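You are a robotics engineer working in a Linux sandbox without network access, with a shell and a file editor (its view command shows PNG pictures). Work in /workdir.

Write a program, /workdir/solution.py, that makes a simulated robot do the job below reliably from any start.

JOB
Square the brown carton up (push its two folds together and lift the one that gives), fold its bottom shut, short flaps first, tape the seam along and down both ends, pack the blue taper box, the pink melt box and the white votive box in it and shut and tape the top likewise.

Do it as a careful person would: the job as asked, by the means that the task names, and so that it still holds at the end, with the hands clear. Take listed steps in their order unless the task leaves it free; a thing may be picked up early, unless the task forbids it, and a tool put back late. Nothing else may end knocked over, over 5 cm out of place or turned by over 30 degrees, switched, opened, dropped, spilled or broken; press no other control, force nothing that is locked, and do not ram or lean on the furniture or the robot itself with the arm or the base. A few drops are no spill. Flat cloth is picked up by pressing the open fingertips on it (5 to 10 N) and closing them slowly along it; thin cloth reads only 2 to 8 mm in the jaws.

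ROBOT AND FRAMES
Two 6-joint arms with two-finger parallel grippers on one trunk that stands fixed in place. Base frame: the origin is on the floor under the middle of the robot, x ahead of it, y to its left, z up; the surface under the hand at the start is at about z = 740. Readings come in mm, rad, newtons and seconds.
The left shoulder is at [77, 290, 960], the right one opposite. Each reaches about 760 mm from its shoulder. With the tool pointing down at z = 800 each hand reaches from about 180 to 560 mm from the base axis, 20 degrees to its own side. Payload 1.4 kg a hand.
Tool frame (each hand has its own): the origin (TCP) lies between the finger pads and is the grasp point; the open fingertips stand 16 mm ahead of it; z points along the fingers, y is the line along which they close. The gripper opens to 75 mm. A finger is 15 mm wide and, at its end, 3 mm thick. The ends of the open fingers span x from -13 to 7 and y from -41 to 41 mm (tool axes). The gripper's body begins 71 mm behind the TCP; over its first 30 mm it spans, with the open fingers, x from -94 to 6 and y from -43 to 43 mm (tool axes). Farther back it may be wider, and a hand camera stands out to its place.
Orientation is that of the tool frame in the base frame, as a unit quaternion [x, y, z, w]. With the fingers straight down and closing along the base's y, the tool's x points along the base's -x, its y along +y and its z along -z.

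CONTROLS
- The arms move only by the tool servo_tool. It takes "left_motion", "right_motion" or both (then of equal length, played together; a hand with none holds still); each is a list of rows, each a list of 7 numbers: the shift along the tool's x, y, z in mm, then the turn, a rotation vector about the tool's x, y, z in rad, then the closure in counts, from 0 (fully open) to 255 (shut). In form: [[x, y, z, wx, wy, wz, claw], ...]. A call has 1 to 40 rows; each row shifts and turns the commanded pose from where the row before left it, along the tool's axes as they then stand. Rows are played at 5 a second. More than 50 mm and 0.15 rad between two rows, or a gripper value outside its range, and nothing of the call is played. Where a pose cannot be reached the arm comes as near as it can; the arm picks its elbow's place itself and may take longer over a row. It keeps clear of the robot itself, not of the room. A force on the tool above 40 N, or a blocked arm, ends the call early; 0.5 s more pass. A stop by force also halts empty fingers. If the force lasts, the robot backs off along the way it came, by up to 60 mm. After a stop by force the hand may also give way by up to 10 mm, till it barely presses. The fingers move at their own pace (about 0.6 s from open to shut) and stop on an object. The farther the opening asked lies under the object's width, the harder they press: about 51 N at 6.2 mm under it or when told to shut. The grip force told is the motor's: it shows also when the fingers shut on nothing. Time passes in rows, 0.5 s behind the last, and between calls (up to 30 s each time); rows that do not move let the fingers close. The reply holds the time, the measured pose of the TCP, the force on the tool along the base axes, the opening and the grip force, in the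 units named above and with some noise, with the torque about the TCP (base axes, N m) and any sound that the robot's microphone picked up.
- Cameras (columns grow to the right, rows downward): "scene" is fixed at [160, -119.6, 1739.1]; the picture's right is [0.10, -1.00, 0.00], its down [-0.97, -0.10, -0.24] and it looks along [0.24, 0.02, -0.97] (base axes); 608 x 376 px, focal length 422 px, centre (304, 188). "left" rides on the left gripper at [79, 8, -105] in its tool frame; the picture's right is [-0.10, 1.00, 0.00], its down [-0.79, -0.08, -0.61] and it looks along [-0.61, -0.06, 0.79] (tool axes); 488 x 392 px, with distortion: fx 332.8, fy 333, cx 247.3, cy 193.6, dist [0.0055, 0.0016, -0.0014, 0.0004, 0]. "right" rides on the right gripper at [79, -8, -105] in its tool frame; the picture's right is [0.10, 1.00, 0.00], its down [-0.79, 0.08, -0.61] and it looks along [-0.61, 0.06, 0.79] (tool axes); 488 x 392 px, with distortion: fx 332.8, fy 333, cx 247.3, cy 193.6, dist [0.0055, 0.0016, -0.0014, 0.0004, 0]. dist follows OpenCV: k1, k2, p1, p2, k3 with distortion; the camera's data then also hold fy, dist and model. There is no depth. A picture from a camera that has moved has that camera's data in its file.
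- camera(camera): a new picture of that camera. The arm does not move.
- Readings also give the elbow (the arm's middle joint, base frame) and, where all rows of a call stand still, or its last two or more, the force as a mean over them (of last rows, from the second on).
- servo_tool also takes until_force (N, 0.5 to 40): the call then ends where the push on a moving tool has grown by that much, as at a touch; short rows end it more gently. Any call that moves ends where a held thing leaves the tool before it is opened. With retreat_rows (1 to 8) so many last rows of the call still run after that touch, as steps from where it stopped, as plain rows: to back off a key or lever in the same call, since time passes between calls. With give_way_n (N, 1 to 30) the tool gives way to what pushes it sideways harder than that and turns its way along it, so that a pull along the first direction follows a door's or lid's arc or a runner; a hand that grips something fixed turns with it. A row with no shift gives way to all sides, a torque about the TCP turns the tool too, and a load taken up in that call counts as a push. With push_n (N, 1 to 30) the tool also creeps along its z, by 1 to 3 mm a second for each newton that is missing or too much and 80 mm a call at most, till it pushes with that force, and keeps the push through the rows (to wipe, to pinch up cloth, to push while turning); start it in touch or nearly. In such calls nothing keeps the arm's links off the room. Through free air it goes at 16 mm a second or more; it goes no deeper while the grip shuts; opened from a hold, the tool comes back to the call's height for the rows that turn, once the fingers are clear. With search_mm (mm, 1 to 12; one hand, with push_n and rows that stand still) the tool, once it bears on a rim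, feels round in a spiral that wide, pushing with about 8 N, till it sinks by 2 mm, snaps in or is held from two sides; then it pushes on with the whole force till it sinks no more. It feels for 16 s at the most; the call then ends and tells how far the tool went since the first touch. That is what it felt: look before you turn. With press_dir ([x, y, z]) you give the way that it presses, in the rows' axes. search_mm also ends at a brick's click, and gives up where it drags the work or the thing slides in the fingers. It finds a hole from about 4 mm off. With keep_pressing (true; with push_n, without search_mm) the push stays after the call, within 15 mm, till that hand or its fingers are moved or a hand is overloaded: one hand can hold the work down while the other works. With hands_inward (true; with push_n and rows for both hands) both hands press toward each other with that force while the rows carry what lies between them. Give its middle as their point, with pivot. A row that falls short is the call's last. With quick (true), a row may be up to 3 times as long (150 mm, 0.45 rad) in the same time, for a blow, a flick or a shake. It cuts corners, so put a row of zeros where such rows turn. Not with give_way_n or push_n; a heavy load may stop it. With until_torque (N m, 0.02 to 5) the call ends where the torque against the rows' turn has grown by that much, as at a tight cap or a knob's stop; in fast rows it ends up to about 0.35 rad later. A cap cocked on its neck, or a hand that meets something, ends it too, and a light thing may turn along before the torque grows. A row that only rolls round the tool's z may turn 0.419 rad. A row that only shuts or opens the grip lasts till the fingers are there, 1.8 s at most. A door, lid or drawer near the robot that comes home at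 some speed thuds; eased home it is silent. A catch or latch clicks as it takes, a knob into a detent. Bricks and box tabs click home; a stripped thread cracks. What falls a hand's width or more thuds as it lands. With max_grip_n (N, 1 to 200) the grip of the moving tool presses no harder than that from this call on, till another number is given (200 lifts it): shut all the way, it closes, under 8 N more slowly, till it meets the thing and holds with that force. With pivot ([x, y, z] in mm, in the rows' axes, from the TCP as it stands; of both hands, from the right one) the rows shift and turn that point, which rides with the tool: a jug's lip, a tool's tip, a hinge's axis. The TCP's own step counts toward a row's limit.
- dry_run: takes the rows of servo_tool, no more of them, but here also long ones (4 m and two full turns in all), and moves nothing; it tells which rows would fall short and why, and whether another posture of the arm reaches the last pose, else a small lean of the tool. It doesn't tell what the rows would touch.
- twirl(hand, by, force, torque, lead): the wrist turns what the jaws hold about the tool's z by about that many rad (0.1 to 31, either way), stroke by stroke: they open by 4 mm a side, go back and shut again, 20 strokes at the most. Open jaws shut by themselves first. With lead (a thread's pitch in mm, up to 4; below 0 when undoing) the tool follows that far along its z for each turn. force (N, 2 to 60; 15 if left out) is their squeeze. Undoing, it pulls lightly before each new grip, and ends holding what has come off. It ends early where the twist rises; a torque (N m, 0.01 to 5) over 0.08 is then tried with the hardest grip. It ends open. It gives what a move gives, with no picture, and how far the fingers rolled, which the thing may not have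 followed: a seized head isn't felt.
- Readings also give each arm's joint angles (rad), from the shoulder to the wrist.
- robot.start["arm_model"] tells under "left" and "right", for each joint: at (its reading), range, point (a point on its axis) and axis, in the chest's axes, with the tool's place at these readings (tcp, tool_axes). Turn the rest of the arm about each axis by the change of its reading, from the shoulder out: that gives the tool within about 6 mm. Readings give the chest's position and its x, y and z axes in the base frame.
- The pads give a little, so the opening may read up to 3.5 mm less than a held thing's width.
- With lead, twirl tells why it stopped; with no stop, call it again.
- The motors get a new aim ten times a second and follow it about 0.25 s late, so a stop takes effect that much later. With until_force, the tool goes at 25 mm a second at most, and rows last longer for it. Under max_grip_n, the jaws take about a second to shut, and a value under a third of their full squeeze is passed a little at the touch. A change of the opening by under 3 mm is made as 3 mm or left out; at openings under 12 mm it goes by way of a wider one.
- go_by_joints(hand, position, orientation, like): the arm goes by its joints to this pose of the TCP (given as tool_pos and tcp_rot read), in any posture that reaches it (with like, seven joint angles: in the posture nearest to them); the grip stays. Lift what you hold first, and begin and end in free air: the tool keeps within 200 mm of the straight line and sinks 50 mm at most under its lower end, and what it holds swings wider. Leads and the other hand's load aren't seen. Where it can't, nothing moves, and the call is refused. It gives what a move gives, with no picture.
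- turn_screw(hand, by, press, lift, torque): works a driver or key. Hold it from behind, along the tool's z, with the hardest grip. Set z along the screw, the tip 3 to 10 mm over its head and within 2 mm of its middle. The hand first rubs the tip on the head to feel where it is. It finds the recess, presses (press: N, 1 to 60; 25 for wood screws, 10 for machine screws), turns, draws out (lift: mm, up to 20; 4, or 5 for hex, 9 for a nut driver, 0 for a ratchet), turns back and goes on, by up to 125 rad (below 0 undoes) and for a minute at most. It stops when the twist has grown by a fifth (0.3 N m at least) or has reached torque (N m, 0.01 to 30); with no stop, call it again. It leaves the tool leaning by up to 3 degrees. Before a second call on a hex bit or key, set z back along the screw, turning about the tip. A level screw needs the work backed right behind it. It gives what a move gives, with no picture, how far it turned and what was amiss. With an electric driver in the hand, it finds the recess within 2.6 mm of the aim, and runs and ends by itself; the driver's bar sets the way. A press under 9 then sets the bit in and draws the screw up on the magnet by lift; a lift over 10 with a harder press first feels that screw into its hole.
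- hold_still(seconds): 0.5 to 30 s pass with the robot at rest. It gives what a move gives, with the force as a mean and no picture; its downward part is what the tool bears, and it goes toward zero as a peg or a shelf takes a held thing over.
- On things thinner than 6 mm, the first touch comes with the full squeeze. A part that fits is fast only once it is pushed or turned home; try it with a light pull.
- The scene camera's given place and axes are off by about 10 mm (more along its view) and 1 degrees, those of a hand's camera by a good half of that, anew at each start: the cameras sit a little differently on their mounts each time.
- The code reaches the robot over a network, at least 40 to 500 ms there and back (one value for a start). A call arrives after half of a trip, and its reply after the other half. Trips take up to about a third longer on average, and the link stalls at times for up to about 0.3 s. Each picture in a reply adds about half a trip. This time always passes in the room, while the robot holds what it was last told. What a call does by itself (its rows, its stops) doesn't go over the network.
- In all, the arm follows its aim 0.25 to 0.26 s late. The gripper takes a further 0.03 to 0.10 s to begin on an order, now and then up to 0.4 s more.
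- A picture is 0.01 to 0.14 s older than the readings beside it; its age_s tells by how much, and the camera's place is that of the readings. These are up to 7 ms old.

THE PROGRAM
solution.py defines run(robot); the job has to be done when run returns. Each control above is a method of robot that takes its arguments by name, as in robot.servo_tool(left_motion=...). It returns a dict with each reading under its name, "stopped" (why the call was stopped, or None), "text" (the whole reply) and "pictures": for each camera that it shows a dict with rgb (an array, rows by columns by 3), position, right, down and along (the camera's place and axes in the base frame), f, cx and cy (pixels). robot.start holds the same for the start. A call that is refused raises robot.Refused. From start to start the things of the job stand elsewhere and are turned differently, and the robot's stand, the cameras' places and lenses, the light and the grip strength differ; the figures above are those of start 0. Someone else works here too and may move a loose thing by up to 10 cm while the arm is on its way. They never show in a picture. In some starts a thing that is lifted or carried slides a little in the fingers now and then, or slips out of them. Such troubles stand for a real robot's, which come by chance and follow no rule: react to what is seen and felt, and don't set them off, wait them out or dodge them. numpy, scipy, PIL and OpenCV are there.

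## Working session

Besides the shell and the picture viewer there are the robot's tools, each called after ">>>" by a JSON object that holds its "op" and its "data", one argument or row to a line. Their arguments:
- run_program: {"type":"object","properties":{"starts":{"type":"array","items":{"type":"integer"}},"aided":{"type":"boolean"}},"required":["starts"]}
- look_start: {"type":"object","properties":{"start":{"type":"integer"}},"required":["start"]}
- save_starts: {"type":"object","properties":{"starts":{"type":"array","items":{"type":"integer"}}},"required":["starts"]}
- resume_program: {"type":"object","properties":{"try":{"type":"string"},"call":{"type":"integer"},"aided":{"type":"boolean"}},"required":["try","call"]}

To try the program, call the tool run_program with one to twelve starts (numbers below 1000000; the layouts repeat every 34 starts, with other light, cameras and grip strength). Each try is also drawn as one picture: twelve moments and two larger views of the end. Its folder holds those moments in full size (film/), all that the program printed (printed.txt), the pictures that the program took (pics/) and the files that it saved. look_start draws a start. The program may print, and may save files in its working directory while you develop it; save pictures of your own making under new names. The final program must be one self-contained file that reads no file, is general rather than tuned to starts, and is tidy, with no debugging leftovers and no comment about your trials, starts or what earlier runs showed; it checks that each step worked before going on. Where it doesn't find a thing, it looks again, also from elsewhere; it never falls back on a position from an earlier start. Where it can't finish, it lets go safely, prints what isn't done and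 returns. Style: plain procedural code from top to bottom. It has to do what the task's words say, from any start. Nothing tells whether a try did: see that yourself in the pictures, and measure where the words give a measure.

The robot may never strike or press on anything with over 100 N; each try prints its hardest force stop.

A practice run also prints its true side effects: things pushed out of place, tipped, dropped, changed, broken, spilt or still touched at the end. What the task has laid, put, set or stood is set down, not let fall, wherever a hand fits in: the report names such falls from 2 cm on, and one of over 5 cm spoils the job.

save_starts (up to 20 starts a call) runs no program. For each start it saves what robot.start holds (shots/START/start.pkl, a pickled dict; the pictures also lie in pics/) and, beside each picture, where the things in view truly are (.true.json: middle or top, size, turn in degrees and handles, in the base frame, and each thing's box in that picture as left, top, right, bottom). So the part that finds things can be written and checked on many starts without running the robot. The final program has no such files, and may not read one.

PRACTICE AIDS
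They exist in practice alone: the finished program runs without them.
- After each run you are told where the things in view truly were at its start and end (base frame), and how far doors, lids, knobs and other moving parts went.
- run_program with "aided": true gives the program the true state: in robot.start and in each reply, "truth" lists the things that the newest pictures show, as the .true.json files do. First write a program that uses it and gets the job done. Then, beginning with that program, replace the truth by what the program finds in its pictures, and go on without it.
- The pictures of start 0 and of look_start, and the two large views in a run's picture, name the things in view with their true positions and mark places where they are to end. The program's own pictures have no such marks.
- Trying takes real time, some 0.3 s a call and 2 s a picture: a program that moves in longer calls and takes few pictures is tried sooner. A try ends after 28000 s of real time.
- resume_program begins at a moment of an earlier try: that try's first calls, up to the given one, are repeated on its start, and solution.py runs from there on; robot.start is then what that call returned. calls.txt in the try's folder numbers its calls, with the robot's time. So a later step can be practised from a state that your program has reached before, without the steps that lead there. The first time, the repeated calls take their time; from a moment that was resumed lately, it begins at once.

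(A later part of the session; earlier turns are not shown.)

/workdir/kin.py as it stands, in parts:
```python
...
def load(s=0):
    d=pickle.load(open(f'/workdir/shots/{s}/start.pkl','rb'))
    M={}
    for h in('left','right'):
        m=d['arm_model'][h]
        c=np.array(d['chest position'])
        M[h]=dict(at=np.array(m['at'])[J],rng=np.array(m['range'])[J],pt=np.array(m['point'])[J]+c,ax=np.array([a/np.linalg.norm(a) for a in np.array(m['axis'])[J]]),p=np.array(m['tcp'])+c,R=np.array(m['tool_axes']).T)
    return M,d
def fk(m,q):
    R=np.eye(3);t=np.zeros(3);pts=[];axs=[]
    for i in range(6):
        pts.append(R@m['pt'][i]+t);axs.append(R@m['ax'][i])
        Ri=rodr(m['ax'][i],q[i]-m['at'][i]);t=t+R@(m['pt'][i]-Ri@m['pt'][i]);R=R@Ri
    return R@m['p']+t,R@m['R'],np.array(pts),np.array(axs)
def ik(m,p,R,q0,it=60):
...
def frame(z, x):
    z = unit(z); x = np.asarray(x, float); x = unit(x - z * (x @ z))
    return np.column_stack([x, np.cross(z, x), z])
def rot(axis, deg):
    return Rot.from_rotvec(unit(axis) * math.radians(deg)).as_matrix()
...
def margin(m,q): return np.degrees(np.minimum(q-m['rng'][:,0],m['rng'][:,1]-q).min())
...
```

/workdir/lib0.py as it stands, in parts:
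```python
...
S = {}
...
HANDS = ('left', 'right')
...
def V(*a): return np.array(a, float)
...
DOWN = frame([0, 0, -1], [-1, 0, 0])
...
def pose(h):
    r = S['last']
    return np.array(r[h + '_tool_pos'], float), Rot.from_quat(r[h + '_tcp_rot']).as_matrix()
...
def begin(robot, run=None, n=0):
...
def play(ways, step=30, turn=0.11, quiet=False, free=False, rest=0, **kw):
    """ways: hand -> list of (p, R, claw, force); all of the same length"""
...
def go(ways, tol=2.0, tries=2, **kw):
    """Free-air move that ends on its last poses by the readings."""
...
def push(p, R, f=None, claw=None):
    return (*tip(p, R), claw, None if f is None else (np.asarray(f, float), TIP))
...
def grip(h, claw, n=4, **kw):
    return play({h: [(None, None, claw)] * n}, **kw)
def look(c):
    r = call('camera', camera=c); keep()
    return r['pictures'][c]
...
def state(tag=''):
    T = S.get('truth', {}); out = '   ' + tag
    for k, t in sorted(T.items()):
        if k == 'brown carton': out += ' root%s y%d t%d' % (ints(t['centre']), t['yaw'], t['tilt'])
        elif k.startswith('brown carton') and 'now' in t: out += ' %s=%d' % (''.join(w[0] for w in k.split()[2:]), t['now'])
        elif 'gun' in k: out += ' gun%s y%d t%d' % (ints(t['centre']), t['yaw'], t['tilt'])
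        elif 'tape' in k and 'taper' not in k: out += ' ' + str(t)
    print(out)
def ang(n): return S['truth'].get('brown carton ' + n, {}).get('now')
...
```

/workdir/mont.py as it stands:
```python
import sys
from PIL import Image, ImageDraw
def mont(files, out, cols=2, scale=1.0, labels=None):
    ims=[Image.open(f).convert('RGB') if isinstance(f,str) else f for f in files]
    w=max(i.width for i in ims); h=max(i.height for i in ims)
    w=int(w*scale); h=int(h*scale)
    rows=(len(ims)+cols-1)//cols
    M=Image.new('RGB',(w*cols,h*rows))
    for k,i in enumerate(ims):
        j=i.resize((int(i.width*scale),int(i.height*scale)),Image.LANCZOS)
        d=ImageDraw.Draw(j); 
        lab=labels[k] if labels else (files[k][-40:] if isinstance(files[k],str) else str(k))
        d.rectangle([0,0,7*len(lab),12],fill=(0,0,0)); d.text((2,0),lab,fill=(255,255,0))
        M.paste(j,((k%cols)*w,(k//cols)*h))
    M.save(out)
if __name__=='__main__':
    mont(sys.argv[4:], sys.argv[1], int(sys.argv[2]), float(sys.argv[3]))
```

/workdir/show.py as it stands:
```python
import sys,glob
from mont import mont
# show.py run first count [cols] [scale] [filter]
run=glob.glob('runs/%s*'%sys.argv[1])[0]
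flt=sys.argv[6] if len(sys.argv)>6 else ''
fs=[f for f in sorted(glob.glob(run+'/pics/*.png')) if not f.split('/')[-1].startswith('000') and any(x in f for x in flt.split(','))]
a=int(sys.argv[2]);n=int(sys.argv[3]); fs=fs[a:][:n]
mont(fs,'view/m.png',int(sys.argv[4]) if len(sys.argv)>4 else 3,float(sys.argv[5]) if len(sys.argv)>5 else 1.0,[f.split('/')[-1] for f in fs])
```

View /workdir/view/m.png

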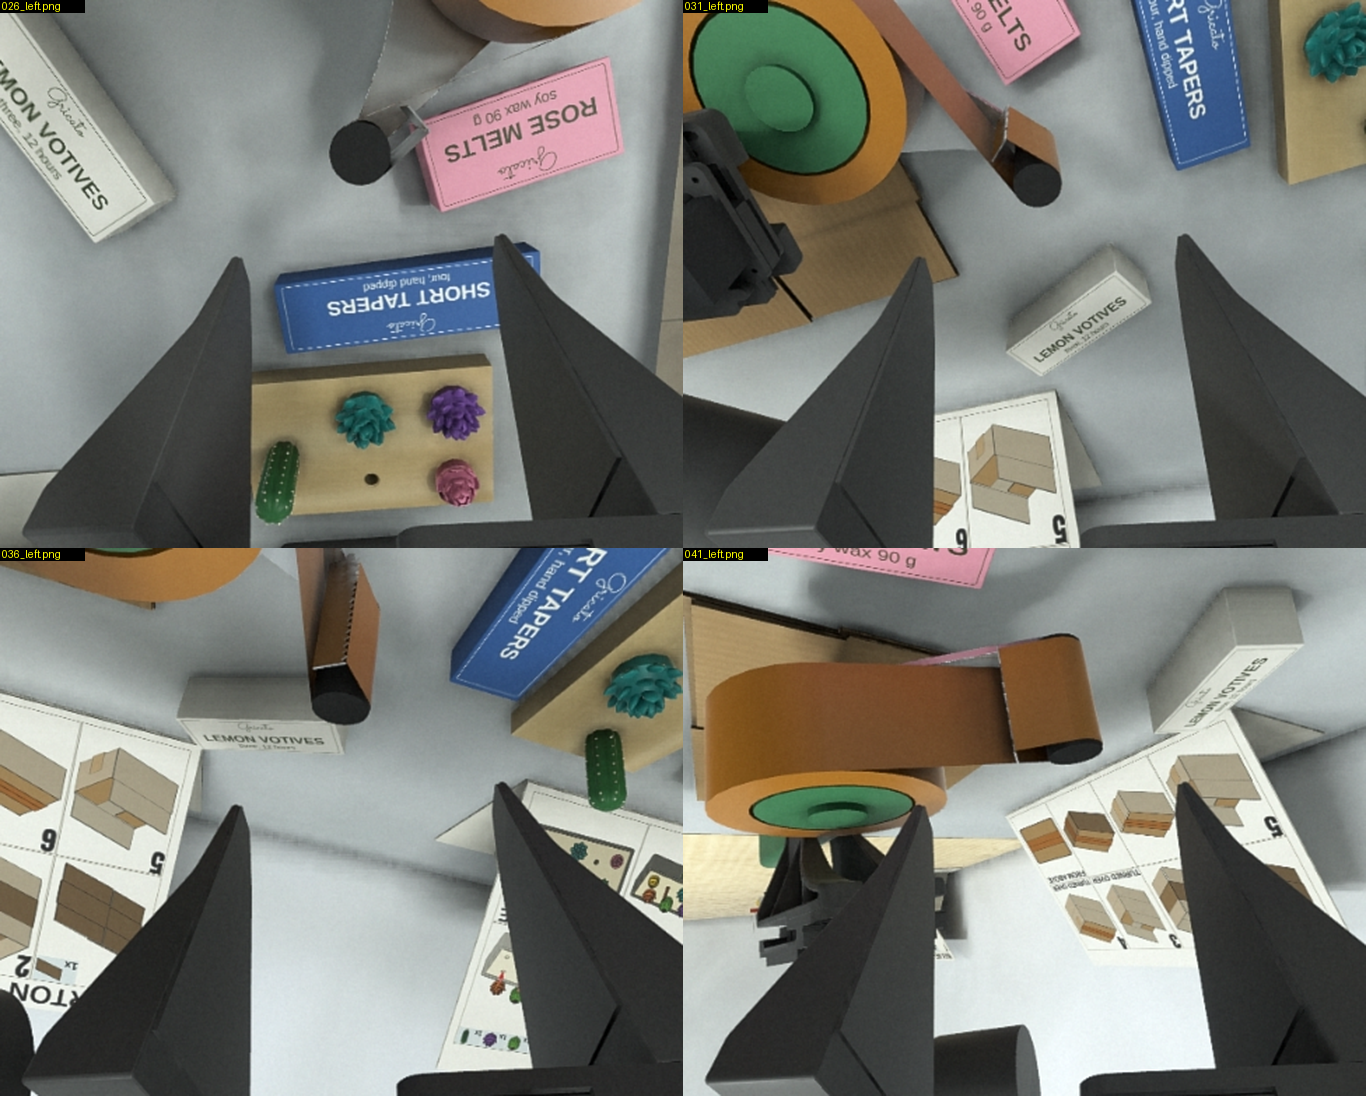

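```bash
cd /workdir && cat > lay.py <<'E'
import json,glob,numpy as np
def things(s):
    T={}
    for f in glob.glob(f'/workdir/shots/{s}/pics/*.true.json'):
        for t in json.load(open(f))['things']: T[t['name']]=t
    return T
REF={'purple wax rosette':(348,286),'teal wax rosette':(408,286),'pink wax bloom':(348,344),'plant board':(408,315),'green tape gun':(412,-493),'carton leaflet':(767,-180),'tall wax cactus':(468,315)}
def shift(T):
    for k,v in REF.items():
        if k in T: return np.array(T[k]['centre'][:2])-v
if __name__=='__main__':
  for s in range(34):
    T=things(s); d=shift(T)
    f=lambda n: '%4d %4d %4d'%(*T[n]['centre'][:2],T[n]['yaw']) if n in T else '   -    -    -'
    print('%2d'%s,'d',d if d is None else '%4d %4d'%tuple(d),'| C',f('brown carton'),'| B',f('blue taper box'),'| P',f('pink melt box'),'| W',f('white votive box'),'| G',f('green tape gun'))
  names={}
  for s in range(34):
    T=things(s); d=shift(T)
    for k,t in T.items():
        if 'brown' not in k and ' box' not in k and 'centre' in t and d is not None: names.setdefault(k,[]).append([*(np.array(t['centre'][:2])-d),t['centre'][2],t.get('yaw',0),*t.get('size',[0,0,0])])
  for k,v in names.items(): print(k,len(v),np.min(v,0),np.max(v,0)[:4])
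E
python lay.py
```

```text
 0 d    0    0 | C  378 -105  -90 | B  374  208    2 | P  308  113   13 | W  562   83  116 | G    -    -    -
 1 d    0  -50 | C  354 -190  -69 | B  305  115  -13 | P  280   -3    1 | W  475   58 -121 | G    -    -    -
 2 d  100  -50 | C    -    -    - | B  456  144  178 | P  389   23 -169 | W  641   47  -28 | G    -    -    -
 3 d   50    0 | C  453 -145  -78 | B  377  168 -171 | P  490   57   -9 | W  612   90  -90 | G    -    -    -
 4 d  150  100 | C  513  -79  -83 | B  479  277 -178 | P  455  144   -8 | W  728  294   58 | G    -    -    -
 5 d   50  100 | C  428  -58  -73 | B  564  310    2 | P  342  209 -169 | W  554  181  -54 | G    -    -    -
 6 d  100  -50 | C  478 -155  -90 | B  448  100    2 | P  423   15   -4 | W  631  120  120 | G    -    -    -
 7 d  100   50 | C  474  -61  -79 | B  721  151 -122 | P  411  109    7 | W  558  176  142 | G    -    -    -
 8 d  100  -50 | C    -    -    - | B  512   73 -124 | P  355   11 -169 | W  368  119   39 | G    -    -    -
 9 d  150  -50 | C    -    -    - | B  640  112  -19 | P  482  111    6 | W  683    4    2 | G    -    -    -
10 d  100   50 | C  435  -85  -91 | B  485  228    5 | P  465  116  114 | W  613  126 -169 | G    -    -    -
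11 d  100 -100 | C  429 -194  -86 | B  622   74 -148 | P  464  -10  149 | W  620  -39    1 | G    -    -    -
12 d  150 -100 | C  488 -231  -99 | B  521   78  -33 | P  436  -44   10 | W  702  -30   24 | G    -    -    -
13 d  150    0 | C  528 -105  -90 | B  458  185  155 | P  473   65   -4 | W  700  106  105 | G    -    -    -
14 d  100  -50 | C    -    -    - | B  469  122   18 | P  393   29  176 | W  672  132   61 | G    -    -    -
15 d    0    0 | C  422 -120 -102 | B  394  181    0 | P  386   63 -177 | W  553   79    2 | G    -    -    -
16 d  100    0 | C  498 -128  -99 | B  429  183    2 | P  395  108   -7 | W  601   84  150 | G    -    -    -
17 d   50    0 | C  428 -105  -90 | B  500  104 -110 | P  359  116 -158 | W  614  112  106 | G    -    -    -
18 d   50   50 | C  428  -55  -90 | B  398  200    2 | P  396  118    5 | W  628  174 -110 | G    -    -    -
19 d    0  -50 | C    -    -    - | B  348  100    2 | P  323   15   -4 | W  546   51   79 | G    -    -    -
20 d  150  -50 | C  491 -165  -63 | B  461  105   11 | P  436   -2  177 | W  672  -43  -72 | G    -    -    -
21 d   50    0 | C  458 -144 -119 | B  479  169   -7 | P  335   70  -18 | W  563   58  142 | G    -    -    -
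22 d  150  100 | C  461  -20  -94 | B  574  238    0 | P  508  168    2 | W  434  309    8 | G    -    -    -
23 d    0   50 | C  411 -144  -12 | B  391  189  -96 | P  538  227   14 | W  541   98  -38 | G  412 -443    6
24 d    0    0 | C  378 -105  -90 | B  348  150    2 | P  323   65   -4 | W  602   99   79 | G    -    -    -
25 d  150  100 | C  510  -60  -87 | B  471  296  -12 | P  403  177   87 | W  659  198  -13 | G    -    -    -
26 d   50    0 | C  375 -165   11 | B  380  178  -10 | P  374   54 -157 | W  514   77 -174 | G    -    -    -
27 d    0    0 | C  419 -142  -98 | B  575  157  -87 | P  394  100  163 | W  275  197   97 | G    -    -    -
28 d   50   50 | C  408  -63  -90 | B  382  196   -5 | P  396  113   -6 | W  555  207  157 | G    -    -    -
29 d  150  -50 | C    -    -    - | B  470  129  -20 | P  549   22    8 | W  740  101   15 | G    -    -    -
30 d   50  -50 | C    -    -    - | B  449  135  -15 | P  346   11 -172 | W  541   23  160 | G    -    -    -
31 d   50   50 | C  337  -21  -83 | B  388  248   -7 | P  490  130   -2 | W  623  120  107 | G    -    -    -
32 d  100  -50 | C    -    -    - | B  458  126  -12 | P  662  111  -25 | W  484    9  -19 | G    -    -    -
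33 d   50 -100 | C    -    -    - | B  374   78 -159 | P  342  -35   18 | W  543    4  152 | G    -    -    -
purple wax rosette 32 [348. 286. 766. 132.  38.  38.  39.] [348. 286. 766. 132.]
teal wax rosette 27 [ 408.  286.  766. -154.   40.   40.   39.] [ 408.  286.  766. -154.]
pink wax bloom 32 [348. 344. 766.  95.  34.  34.  39.] [348. 344. 766.  95.]
concrete candle trough 18 [428. 540. 763. -90. 250. 120.  46.] [428. 540. 763. -90.]
plant board 21 [408. 315. 750. -90. 112. 176.  20.] [408. 315. 750. -90.]
tall wax cactus 10 [ 468.  315.  782. -117.   24.   24.   71.] [ 468.  315.  782. -117.]
yellow wax bloom 10 [348. 736. 766. -53.  34.  34.  39.] [348. 736. 766. -53.]
wooden tube wick 4 [408. 736. 771. -90.   8.   8.  52.] [408. 736. 771. -90.]
green tape gun 1 [ 412. -493.  769.    6.  307.  125.   58.] [ 412. -493.  769.    6.]
```

```bash
cd /workdir && cat > t1.py <<'E'
from kin import *
M,d=load(0)
X,Y,Z=np.eye(3)
m=M['left']; p,R,pts,axs=fk(m,m['at']); print('in tool frame'); print((pts-p)@R); print(axs@R); print(np.degrees(m['rng']).T); print(np.linalg.norm(np.diff(pts,axis=0),axis=1))
def best(h,p,R,q0=None):
    m=M[h]
    q,e=ik(m,p,R,m['at'] if q0 is None else q0)
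    return q,e
for c,yaw in (((420,-30),0),((460,-60),0),((470,-130),-10),((470,-200),-20),((470,-200),0)):
    e=rot(Z,yaw)@-Y; a=rot(Z,yaw)@X
    print(c,yaw)
    for h,mm in (('left',-e),('right',e)):
      for g in (25,45):
        for cam in (1,-1):
            s=''
            for psi in range(-60,150,15):
                rho=Z*math.cos(math.radians(psi))-a*math.sin(math.radians(psi)); G=math.radians(g)
                R=frame(-mm*math.cos(G)-rho*math.sin(G),cam*rho)
                p=np.array([*c,860.])+mm*108-R@[0,0,16]
                q,err=best(h,p,R)
                s+=' %3d'%margin(M[h],q) if err<1 else '   .'
            print('  %5s g%d cam%2d'%(h,g,cam),s)
print(' '*18,''.join('%4d'%p for p in range(-60,150,15)))
E
python t1.py
```

```text
in tool frame
[[ 249.6   170.08   27.11]
 [ 231.99  159.3   -13.48]
 [ 175.08  121.88 -268.56]
 [ -43.33   -1.17 -240.25]
 [ -78.32  -19.38 -166.28]
 [ -44.      0.04 -131.05]]
[[ 0.    0.02  1.  ]
 [-0.49  0.87 -0.02]
 [-0.49  0.87 -0.02]
 [-0.49  0.87 -0.02]
 [-0.87 -0.49 -0.  ]
 [ 0.   -0.   -1.  ]]
[[-148.  -88.    2.  -88.    2. -118.]
 [ 173.  118.  175.   88.  178.  118.]]
[ 45.54 264.02 252.27  83.84  52.87]
(420, -30) 0
   left g25 cam 1    .  16  14  13  13  14  16  18  21   4   .   .   .   .
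   left g25 cam-1    .   6  19  22  25  28  32  27  14   .   .   .   .   .
   left g45 cam 1    .   .  16  15  14  14  15  17  20   .   .   .   .   .
   left g45 cam-1    .   .  10  33  46  51  39  27  18   .   .   .   .   .
  right g25 cam 1    .   1  16  24  23  22  21  20  19  11   .   .   .   .
  right g25 cam-1    .   .  10  22  23  23  24  25  20   .   .   .   .   .
  right g45 cam 1    .   .  10  27  27  27  27  27  24   .   .   .   .   .
  right g45 cam-1    .   .   2  25  42  42  36  23  13   .   .   .   .   .
(460, -60) 0
   left g25 cam 1    .   8   5   5   6   8  10  14  18  11   .   .   .   .
   left g25 cam-1    .   2  19  22  26  30  34  38  21   0   .   .   .   .
   left g45 cam 1    .   .  12  10   9  10  12  14  18   6   .   .   .   .
   left g45 cam-1    .   .   .  28  46  52  51  38  29   2   .   .   .   .
  right g25 cam 1    .   .   1  17  24  22  20  18  16  15   .   .   .   .
  right g25 cam-1    .   .   .  13  23  22  21  21  20   7   .   .   .   .
  right g45 cam 1    .   .   .  18  33  33  33  33  31   9   .   .   .   .
  right g45 cam-1    .   .   .  13  34  35  35  32  21   .   .   .   .   .
(470, -130) -10
   left g25 cam 1    .   .   .  11  11  12  14  17  20  24  12   .   .   .
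   left g25 cam-1    .   .   .  22  25  28  31  34  34  15   .   .   .   .
   left g45 cam 1    .   .   .  12  14  14  15  17  20  20   1   .   .   .
   left g45 cam-1    .   .   .   .  34  50  48  45  39  14   .   .   .   .
  right g25 cam 1    .   .   6  21  24  22  19  17  15  14   .   .   .   .
  right g25 cam-1    .   .   .  17  22  21  21  20  20   2   .   .   .   .
  right g45 cam 1    .   .   3  22  34  34  34  33  29   4   .   .   .   .
  right g45 cam-1    .   .   .  18  35  35  35  25  15   .   .   .   .   .
(470, -200) -20
   left g25 cam 1    .   .   .   .   .  19  20  21  23  25  27  14   2   .
   left g25 cam-1    .   .   .   .   .  26  28  29  31  29  12   .   .   .
   left g45 cam 1    .   .   .   .   .  19  20  21  23  25  15   .   .   .
   left g45 cam-1    .   .   .   .   .  42  43  41  37  27   6   .   .   .
  right g25 cam 1    .   .   9  23  24  22  19  17  14  13   .   .   .   .
  right g25 cam-1    .   .   1  19  20  19  19  19  19   .   .   .   .   .
  right g45 cam 1    .   .   7  24  35  36  36  31  23   0   .   .   .   .
  right g45 cam-1    .   .   0  21  34  34  34  20  10   .   .   .   .   .
(470, -200) 0
   left g25 cam 1    .   .   .   .   .   .   .   1  10  18   8   .   .   .
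   left g25 cam-1    .  17  23  30  36  43  49  43  27  12   .   .   .   .
   left g45 cam 1    .   .   .   .   .   .   .   3  10  17   0   .   .   .
   left g45 cam-1    .   .   .  25  52  61  65  58  41  19   0   .   .   .
  right g25 cam 1    .   .   .   .   .   2  11  17  11   4   .   .   .   .
  right g25 cam-1    .   .   .   .   .   .   .   .   .   .   .   .   .   .
  right g45 cam 1    .   .   .   .  11  29  35  29  22  17   .   .   .   .
  right g45 cam-1    .   .   .   .   7   5   2   2   5  13   .   .   .   .
                    -60 -45 -30 -15   0  15  30  45  60  75  90 105 120 135
```

```bash
cd /workdir && cat >> lib0.py <<'E'
def cosd(a): return math.cos(math.radians(a))
def sind(a): return math.sin(math.radians(a))
def side_pose(h, c, e, psi, out=0, f=0, g=30, claw=0, cam=1):
    m = -e if h == 'left' else e
    a = np.cross(Z, e); rho = Z * cosd(psi) - a * sind(psi)
    R = frame(-m * cosd(g) - rho * sind(g), cam * rho)
    return push(c + m * (108.5 + out), R, -m * f, claw)
def both(*rows):
    return {h: [side_pose(h, *r) for r in rows] for h in HANDS}
E
cat > body.py <<'E'
def run(robot):
    begin(robot, '017_start18', 26)
    look('scene'); state()
    t = S['truth']['brown carton']; e = rot(Z, t['yaw']) @ X; a = np.cross(Z, e); phi = ang('left wall')
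    c = V(*t['centre']) + Z * (1.75 + 75 * sind(phi)) + e * 75 * cosd(phi)
    p, R = pose('left'); q, Q = pose('right')
    go({'left': [(p + [0, 0, 15], R), (p + [-25, 0, 30], R), (p + [-25, 30, 200], R)], 'right': [(q + [0, -30, 20], Q), (q + [0, -40, 50], Q), (q + [0, -40, 80], Q)]}, tries=0)
    state()
    w = both((c + Z * 130, e, 65, 40), (c, e, 65, 25))
    w['left'] = [push(c - e * 150 - a * 150 + Z * 150, R)] + w['left']; w['right'] = w['right'][:1] + w['right']
    go(w, tries=1)
    play(both((c, e, 65, 0, 0), (c, e, 65, -2, 5)), step=5, rest=1); look('scene'); state('held')
    end = V(460, -30, 866.5)
    rows = []
    for th in range(0, 91, 10):
        p = c + (end - c) * th / 90; p[2] = 740 + 126.5 * sind(th) + 78.5 * cosd(th) + 20
        rows.append((p, rot(Z, -90 + (t['yaw'] + 90) * (1 - th / 90)) @ X, 65 - th, -2, 5))
    play(both(*rows[:5]), step=15, rest=1); state('40'); look('scene')
    play(both(*rows[5:]), step=15, rest=1); state('90'); look('scene')
    play(both((end - Z * 3, -Y, -25, -2, 5)), step=8, rest=1); state('down')
    play(both((end, -Y, -25, 0, 0), (end, -Y, -25, 30, 0)), step=8, rest=1); state('off'); look('scene')
    go(both((end + Z * 30, -Y, 0, 50, 0), (end + Z * 140, -Y, 20, 50, 0)), tries=0); look('scene'); state()
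E
cat lib0.py body.py > solution.py
```

```text
(no output)
```

>>> {"op": "resume_program", "data": {
  "try": "runs/017_start18",
  "call": 26,
  "aided": true
}}

```text
start 18: the program ran to its end; ended at 107 s after 16 calls; force stops 0; side effects: none; picture: runs/018_start18/film.png
truly, at the start (base frame, mm): brown carton middle [428.0, -55.0, 742.0], turned -90.0 degrees; blue taper box middle [398.0, 200.0, 753.0], turned 2.0 degrees; brown carton inside top [383.0, -55.0, 818.0], turned -90.0 degrees; pink melt box middle [396.0, 118.0, 757.0], turned 5.0 degrees; white votive box middle [628.0, 174.0, 760.0], turned -110.0 degrees; purple wax rosette middle [398.0, 336.0, 766.0], turned 132.0 degrees; teal wax rosette middle [458.0, 336.0, 766.0], turned -154.0 degrees; brown carton front bottom flap middle [339.0, -55.0, 742.0], turned to 0.0 degrees (shut 90.0, open 0.0); brown carton left bottom flap middle [343.0, -25.0, 748.0], turned to 0.0 degrees (shut 90.0, open 0.0); pink wax bloom middle [398.0, 394.0, 766.0], turned 95.0 degrees; brown carton back bottom flap middle [339.0, -205.0, 751.0], turned to 0.0 degrees (shut 90.0, open 0.0); plant board middle [458.0, 365.0, 750.0], turned -90.0 degrees; tall wax cactus middle [518.0, 365.0, 782.0], turned -117.0 degrees; brown carton left wall middle [428.0, -25.0, 748.0], turned to 2.0 degrees (shut 90.0, open 0.0); brown carton back wall middle [428.0, -205.0, 751.0], turned to 178.0 degrees (shut 90.0, open 0.0); brown carton left top flap middle [513.0, -25.0, 748.0], turned to 0.0 degrees (shut 90.0, open 0.0)
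truly, at the end (base frame, mm): brown carton middle [419.0, -23.0, 742.0], turned -95.0 degrees; blue taper box middle [415.0, 193.0, 753.0], turned 2.0 degrees; pink melt box middle [404.0, 116.0, 757.0], turned -3.0 degrees; white votive box middle [628.0, 174.0, 760.0], turned -110.0 degrees; brown carton back top flap middle [505.0, -61.0, 892.0], turned to 0.1 degrees (shut 90.0, open 0.0); brown carton left wall middle [427.0, 68.0, 818.0], turned to 78.5 degrees (shut 90.0, open 0.0); brown carton back wall middle [416.0, -53.0, 892.0], turned to 101.5 degrees (shut 90.0, open 0.0); brown carton right top flap middle [493.0, -152.0, 817.0], turned to 0.3 degrees (shut 90.0, open 0.0); brown carton left top flap middle [511.0, 60.0, 817.0], turned to 1.3 degrees (shut 90.0, open 0.0); brown carton right wall middle [408.0, -145.0, 817.0], turned to 78.5 degrees (shut 90.0, open 0.0); brown carton left bottom flap middle [342.0, 75.0, 817.0], turned to 1.2 degrees (shut 90.0, open 0.0); brown carton back bottom flap middle [328.0, -45.0, 892.0], turned to 0.0 degrees (shut 90.0, open 0.0); brown carton right bottom flap middle [324.0, -137.0, 817.0], turned to -0.0 degrees (shut 90.0, open 0.0); teal wax rosette middle [458.0, 336.0, 766.0], turned -154.0 degrees; brown carton front top flap middle [507.0, -31.0, 742.0], turned to 0.7 degrees (shut 90.0, open 0.0); purple wax rosette middle [398.0, 336.0, 766.0], turned 132.0 degrees
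truly, parts that move: brown carton front bottom flap turns from 90 (shut) to 0 (open) degrees: 0 at the start, -1.1 to 0.6 on the way, 0.6 at the end; brown carton left bottom flap turns from 90 (shut) to 0 (open) degrees: 0 at the start, 0 to 1.2 on the way, 1.2 at the end; brown carton back bottom flap turns from 90 (shut) to 0 (open) degrees: 0 at the start, 0 to 0 on the way, 0 at the end; brown carton left wall turns from 90 (shut) to 0 (open) degrees: 2 at the start, 2 to 135 on the way, 78.5 at the end; brown carton back wall turns from 90 (shut) to 0 (open) degrees: 178 at the start, 45 to 178 on the way, 101.5 at the end; brown carton left top flap turns from 90 (shut) to 0 (open) degrees: 0 at the start, 0 to 1.3 on the way, 1.3 at the end; brown carton back top flap turns from 90 (shut) to 0 (open) degrees: 0 at the start, 0 to 0.1 on the way, 0.1 at the end; brown carton front top flap turns from 90 (shut) to 0 (open) degrees: 0 at the start, 0 to 2.6 on the way, 0.7 at the end
    root(444,-41,742) y-86 t0 bbf=0 btf=0 bw=101 fbf=0 ftf=0 lbf=1 ltf=0 lw=78 rbf=0 rtf=0 rw=78
    root(441,-39,742) y-87 t0 bbf=0 btf=0 bw=102 fbf=0 lbf=1 ltf=0 lw=77 rbf=0 rtf=0 rw=77 gun(462,-443,769) y6 t0
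#32 L (427,62,822) e(8,6,17) r(-1,-4,1) F(-4,11,12) w74 R (444,-175,822) e(0,-4,2) r(1,0,-1) F(0,-9,4) w75 
   held root(447,-57,742) y-87 t0 bbf=0 btf=0 bw=93 fbf=0 ftf=0 lbf=1 ltf=0 lw=86 rbf=0 rtf=0 rw=86
#34 L (443,74,911) e(-4,-9,-19) r(0,5,-1) F(-1,0,-3) w75 R (452,-163,911) e(-6,10,-4) r(2,1,1) F(-3,0,0) w75 
   40 root(429,-35,787) y-86 t26 bbf=0 btf=0 bw=125 fbf=0 ftf=0 lbf=1 ltf=0 lw=54 rbf=0 rtf=0 rw=54
#36 L (464,89,896) e(9,-15,18) r(-7,-1,0) F(-5,-2,6) w75 R (464,-149,896) e(-1,10,3) r(1,-1,0) F(-6,0,1) w75 
   90 root(417,-14,788) y-94 t25 bbf=0 btf=0 bw=124 fbf=0 ftf=1 lbf=1 ltf=0 lw=55 rbf=0 rtf=0 rw=55
#38 L (464,89,873) e(10,-16,36) r(-11,-2,1) F(0,0,11) w75 R (464,-149,873) e(-3,11,3) r(1,0,1) F(0,-2,2) w75 
   down root(416,-14,787) y-94 t24 bbf=0 btf=0 bw=124 fbf=0 ftf=2 lbf=1 ltf=0 lw=55 rbf=0 rtf=0 rw=55
#39 L (464,121,876) e(3,1,-15) r(0,2,0) F(0,0,1) w75 R (464,-181,876) e(1,0,2) r(0,0,0) F(-7,3,1) w75 
   off root(419,-23,742) y-95 t0 bbf=0 btf=0 bw=99 fbf=0 ftf=0 lbf=1 ltf=1 lw=80 rbf=0 rtf=0 rw=80
    root(419,-23,742) y-95 t0 bbf=0 btf=0 bw=101 ftf=0 lbf=1 ltf=1 lw=78 rbf=0 rtf=0 rw=78
```

View /workdir/runs/018_start18/film.png

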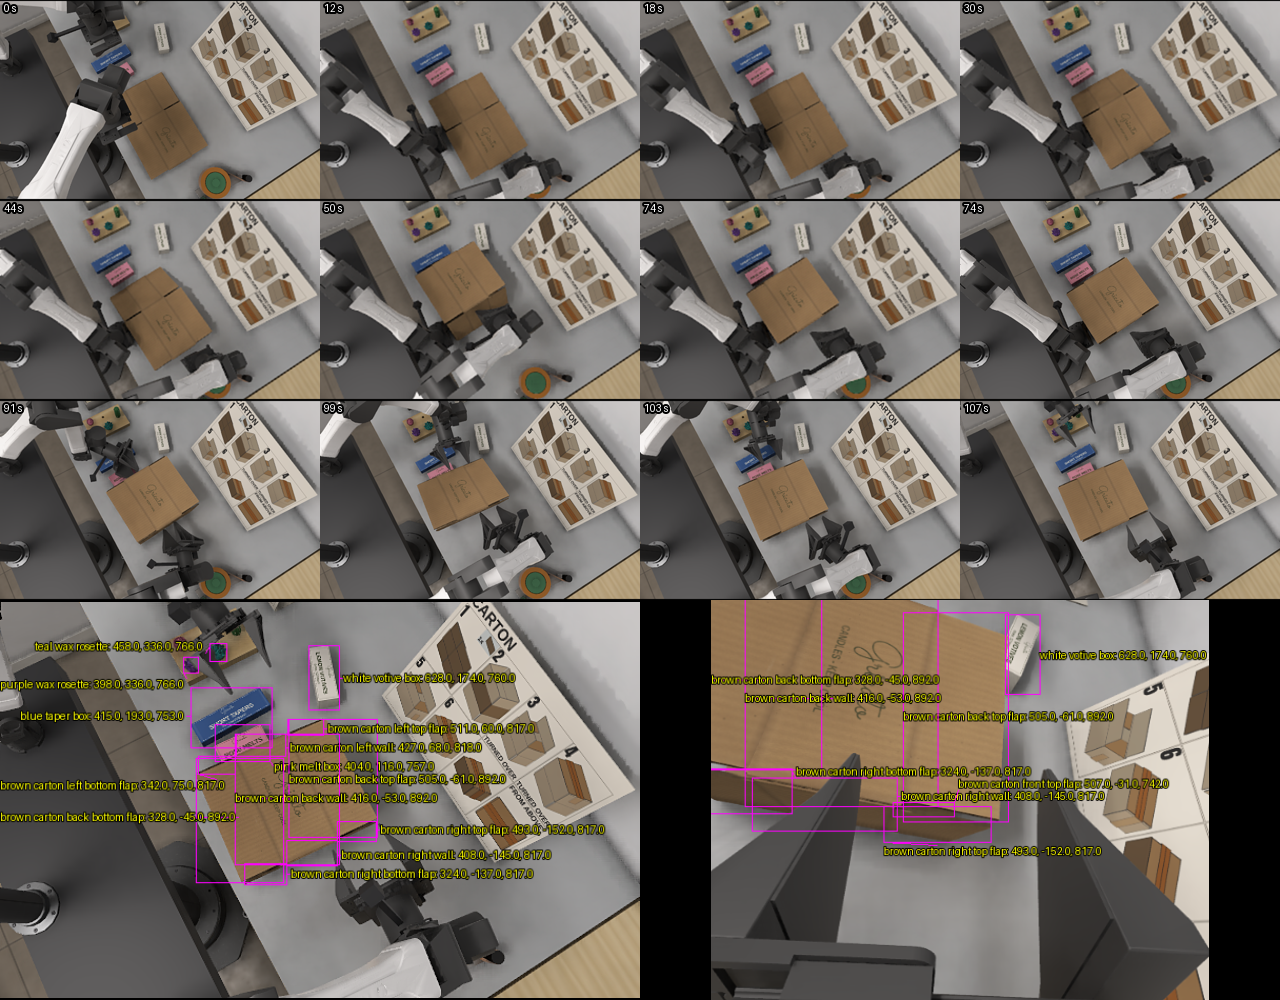

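```bash
cd /workdir && python show.py 018 1 4 2 1.3 scene
```

```text
(no output)
```

View /workdir/view/m.png

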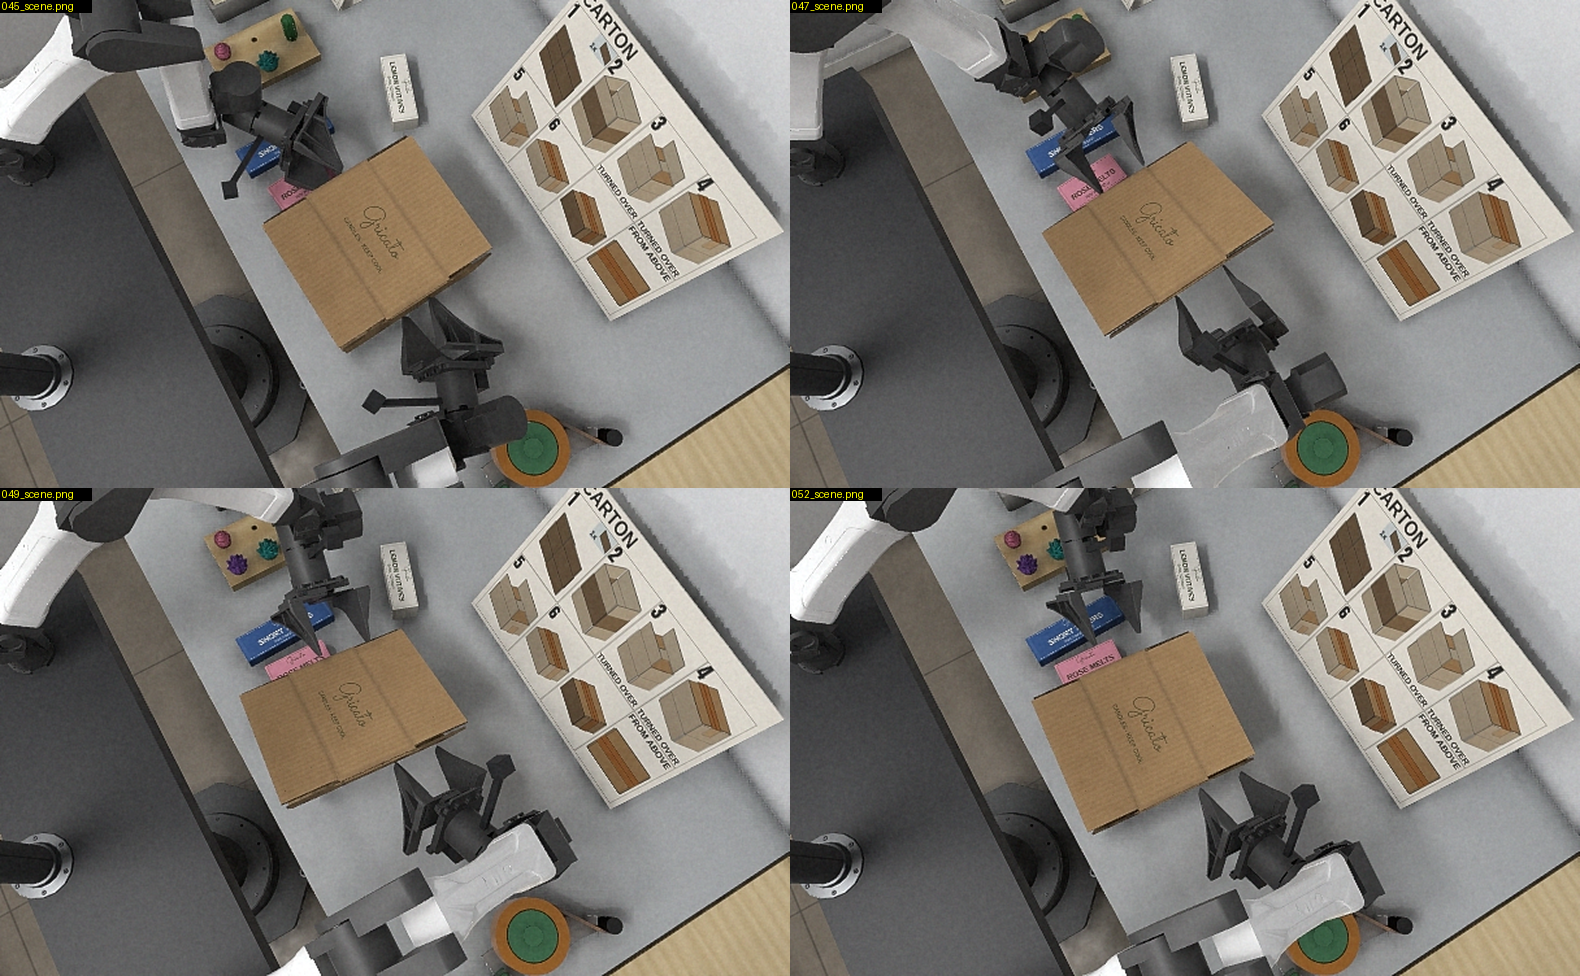

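```bash
cd /workdir
cat > body.py <<'E'
def run(robot):
    begin(robot, '017_start18', 26)
    look('scene'); state()
    t = S['truth']['brown carton']; e = rot(Z, t['yaw']) @ X; a = np.cross(Z, e); phi = ang('left wall')
    c = V(*t['centre']) + Z * (1.75 + 75 * sind(phi)) + e * 75 * cosd(phi)
    H0 = V(*t['centre']) + Z * (3.5 + 150 * sind(phi)) + e * 150 * cosd(phi) - a * 50.5
    p, R = pose('left'); q, Q = pose('right')
    go({'left': [(p + [0, 0, 15], R), (p + [-25, 0, 30], R), (p + [-25, 30, 200], R), (V(300, 250, 980), DOWN)], 'right': [(q + [0, -30, 20], Q), (q + [0, -40, 50], Q), (q + [0, -40, 120], Q), (q + [-50, -40, 140], Q)]}, tries=0)
    def at(H, pitch, back=45, claw=None):
        d = a * sind(pitch) - Z * cosd(pitch)
        return (H - d * back, frame(d, e), claw)
    go({'right': [at(H0 + Z * 10, 60, 120, 0), at(H0 - Z * 18, 60, 100, 0), at(H0 - Z * 14, 60, 45, 0)]}); look('right'); look('scene'); state()
    play({'right': [at(H0 - Z * 6, 60, 45, 128), at(H0, 60, 45, 255)]}, rest=4); state('pinched')
    for th, pitch, up in ((25, 45, 0), (50, 25, 10), (75, 5, 25), (90, -12, 50)):
        H = V(H0[0] + (505 - H0[0]) * th / 90, H0[1], 740 + 235 * sind(138.6 - th) + up)
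        play({'right': [at(H, pitch)]}, step=15, rest=1); look('scene'); state(str(th))
    play({'right': [at(H - Z * 35, -12), at(H - Z * 52, 0)]}, step=8, rest=1); state('down')
    grip('right', 100); state('open')
    play({'right': [at(H + Z * 40, 10)]}, step=15, rest=1); look('scene'); state('off')
E
cat lib0.py body.py > solution.py
```

```text
(no output)
```

>>> {"op": "resume_program", "data": {
  "try": "runs/017_start18",
  "call": 26,
  "aided": true
}}

```text
start 18: the program crashed; ended at 75 s after 1 calls; force stops 0; side effects: carton front bottom is still touched; picture: runs/019_start18/film.png
truly, at the start (base frame, mm): brown carton middle [428.0, -55.0, 742.0], turned -90.0 degrees; blue taper box middle [398.0, 200.0, 753.0], turned 2.0 degrees; brown carton inside top [383.0, -55.0, 818.0], turned -90.0 degrees; pink melt box middle [396.0, 118.0, 757.0], turned 5.0 degrees; white votive box middle [628.0, 174.0, 760.0], turned -110.0 degrees; purple wax rosette middle [398.0, 336.0, 766.0], turned 132.0 degrees; teal wax rosette middle [458.0, 336.0, 766.0], turned -154.0 degrees; brown carton front bottom flap middle [339.0, -55.0, 742.0], turned to 0.0 degrees (shut 90.0, open 0.0); brown carton left bottom flap middle [343.0, -25.0, 748.0], turned to 0.0 degrees (shut 90.0, open 0.0); pink wax bloom middle [398.0, 394.0, 766.0], turned 95.0 degrees; brown carton back bottom flap middle [339.0, -205.0, 751.0], turned to 0.0 degrees (shut 90.0, open 0.0); plant board middle [458.0, 365.0, 750.0], turned -90.0 degrees; tall wax cactus middle [518.0, 365.0, 782.0], turned -117.0 degrees; brown carton left wall middle [428.0, -25.0, 748.0], turned to 2.0 degrees (shut 90.0, open 0.0); brown carton back wall middle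 [428.0, -205.0, 751.0], turned to 178.0 degrees (shut 90.0, open 0.0); brown carton left top flap middle [513.0, -25.0, 748.0], turned to 0.0 degrees (shut 90.0, open 0.0)
truly, at the end (base frame, mm): brown carton middle [444.0, -41.0, 742.0], turned -86.0 degrees; blue taper box middle [398.0, 200.0, 753.0], turned 2.0 degrees; brown carton inside top [399.0, -44.0, 819.0], turned -86.0 degrees; pink melt box middle [396.0, 123.0, 757.0], turned 4.0 degrees; white votive box middle [628.0, 174.0, 760.0], turned -110.0 degrees; brown carton front bottom flap middle [355.0, -46.0, 742.0], turned to -0.1 degrees (shut 90.0, open 0.0); brown carton right wall middle [451.0, -162.0, 817.0], turned to 78.5 degrees (shut 90.0, open 0.0); brown carton right bottom flap middle [366.0, -168.0, 817.0], turned to -0.0 degrees (shut 90.0, open 0.0); brown carton right top flap middle [536.0, -157.0, 817.0], turned to -0.0 degrees (shut 90.0, open 0.0); brown carton left bottom flap middle [353.0, 45.0, 817.0], turned to 1.2 degrees (shut 90.0, open 0.0); brown carton back bottom flap middle [357.0, -76.0, 892.0], turned to 0.0 degrees (shut 90.0, open 0.0); brown carton back wall middle [445.0, -71.0, 892.0], turned to 101.5 degrees (shut 90.0, open 0.0); brown carton back top flap middle [534.0, -65.0, 892.0], turned to 0.0 degrees (shut 90.0, open 0.0); brown carton left wall middle [438.0, 51.0, 818.0], turned to 78.5 degrees (shut 90.0, open 0.0); brown carton front top flap middle [532.0, -35.0, 742.0], turned to 0.5 degrees (shut 90.0, open 0.0); brown carton left top flap middle [523.0, 56.0, 818.0], turned to 0.0 degrees (shut 90.0, open 0.0)
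truly, parts that move: brown carton front bottom flap turns from 90 (shut) to 0 (open) degrees: 0 at the start, -0.1 to 0 on the way, -0.1 at the end; brown carton left bottom flap turns from 90 (shut) to 0 (open) degrees: 0 at the start, 0 to 1.2 on the way, 1.2 at the end; brown carton back bottom flap turns from 90 (shut) to 0 (open) degrees: 0 at the start, 0 to 0 on the way, 0 at the end; brown carton left wall turns from 90 (shut) to 0 (open) degrees: 2 at the start, 2 to 78.5 on the way, 78.5 at the end; brown carton back wall turns from 90 (shut) to 0 (open) degrees: 178 at the start, 101.5 to 178 on the way, 101.5 at the end; brown carton left top flap turns from 90 (shut) to 0 (open) degrees: 0 at the start, 0 to 0 on the way, 0 at the end; brown carton right wall turns from 90 (shut) to 0 (open) degrees: 78.5 at the start, 78.5 to 78.5 on the way, 78.5 at the end; brown carton right bottom flap turns from 90 (shut) to 0 (open) degrees: -0 at the start, -0 to -0 on the way, -0 at the end
    root(444,-41,742) y-86 t0 bbf=0 btf=0 bw=101 fbf=0 ftf=0 lbf=1 ltf=0 lw=78 rbf=0 rtf=0 rw=78
UNREACHABLE right way 2 row 4 of 6 [ 439.3 -252.9  984.6] [  0.9  76.7 -64.2] e 11 [-10.8  40.8  62.   86.9  41.  -16. ]
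Traceback (most recent call last):
  File "solution.py", line 236, in run
    go({'left': [(p + [0, 0, 15], R), (p + [-25, 0, 30], R), (p + [-25, 30, 200], R), (V(300, 250, 980), DOWN)], 'right': [(q + [0, -30, 20], Q), (q + [0, -40, 50], Q), (q + [0, -40, 120], Q), (q + [-50, -40, 140], Q)]}, tries=0)
    ~~^^^^^^^^^^^^^^^^^^^^^^^^^^^^^^^^^^^^^^^^^^^^^^^^^^^^^^^^^^^^^^^^^^^^^^^^^^^^^^^^^^^^^^^^^^^^^^^^^^^^^^^^^^^^^^^^^^^^^^^^^^^^^^^^^^^^^^^^^^^^^^^^^^^^^^^^^^^^^^^^^^^^^^^^^^^^^^^^^^^^^^^^^^^^^^^^^^^^^^^^^^^^^^^^^^^^^^^^^^^^^^^
  File "solution.py", line 151, in go
    r = play(ways, free=True, rest=1, quiet=True, **kw)
  File "solution.py", line 115, in play
    print('UNREACHABLE', h, 'way', i, 'row', k, 'of', m, g[0], g[1][:, 2] * 100, 'e %.0f' % e, np.degrees(q)); raise RuntimeError('unreachable')
                                                                                                               ^^^^^^^^^^^^^^^^^^^^^^^^^^^^^^^^^
RuntimeError: unreachable
```

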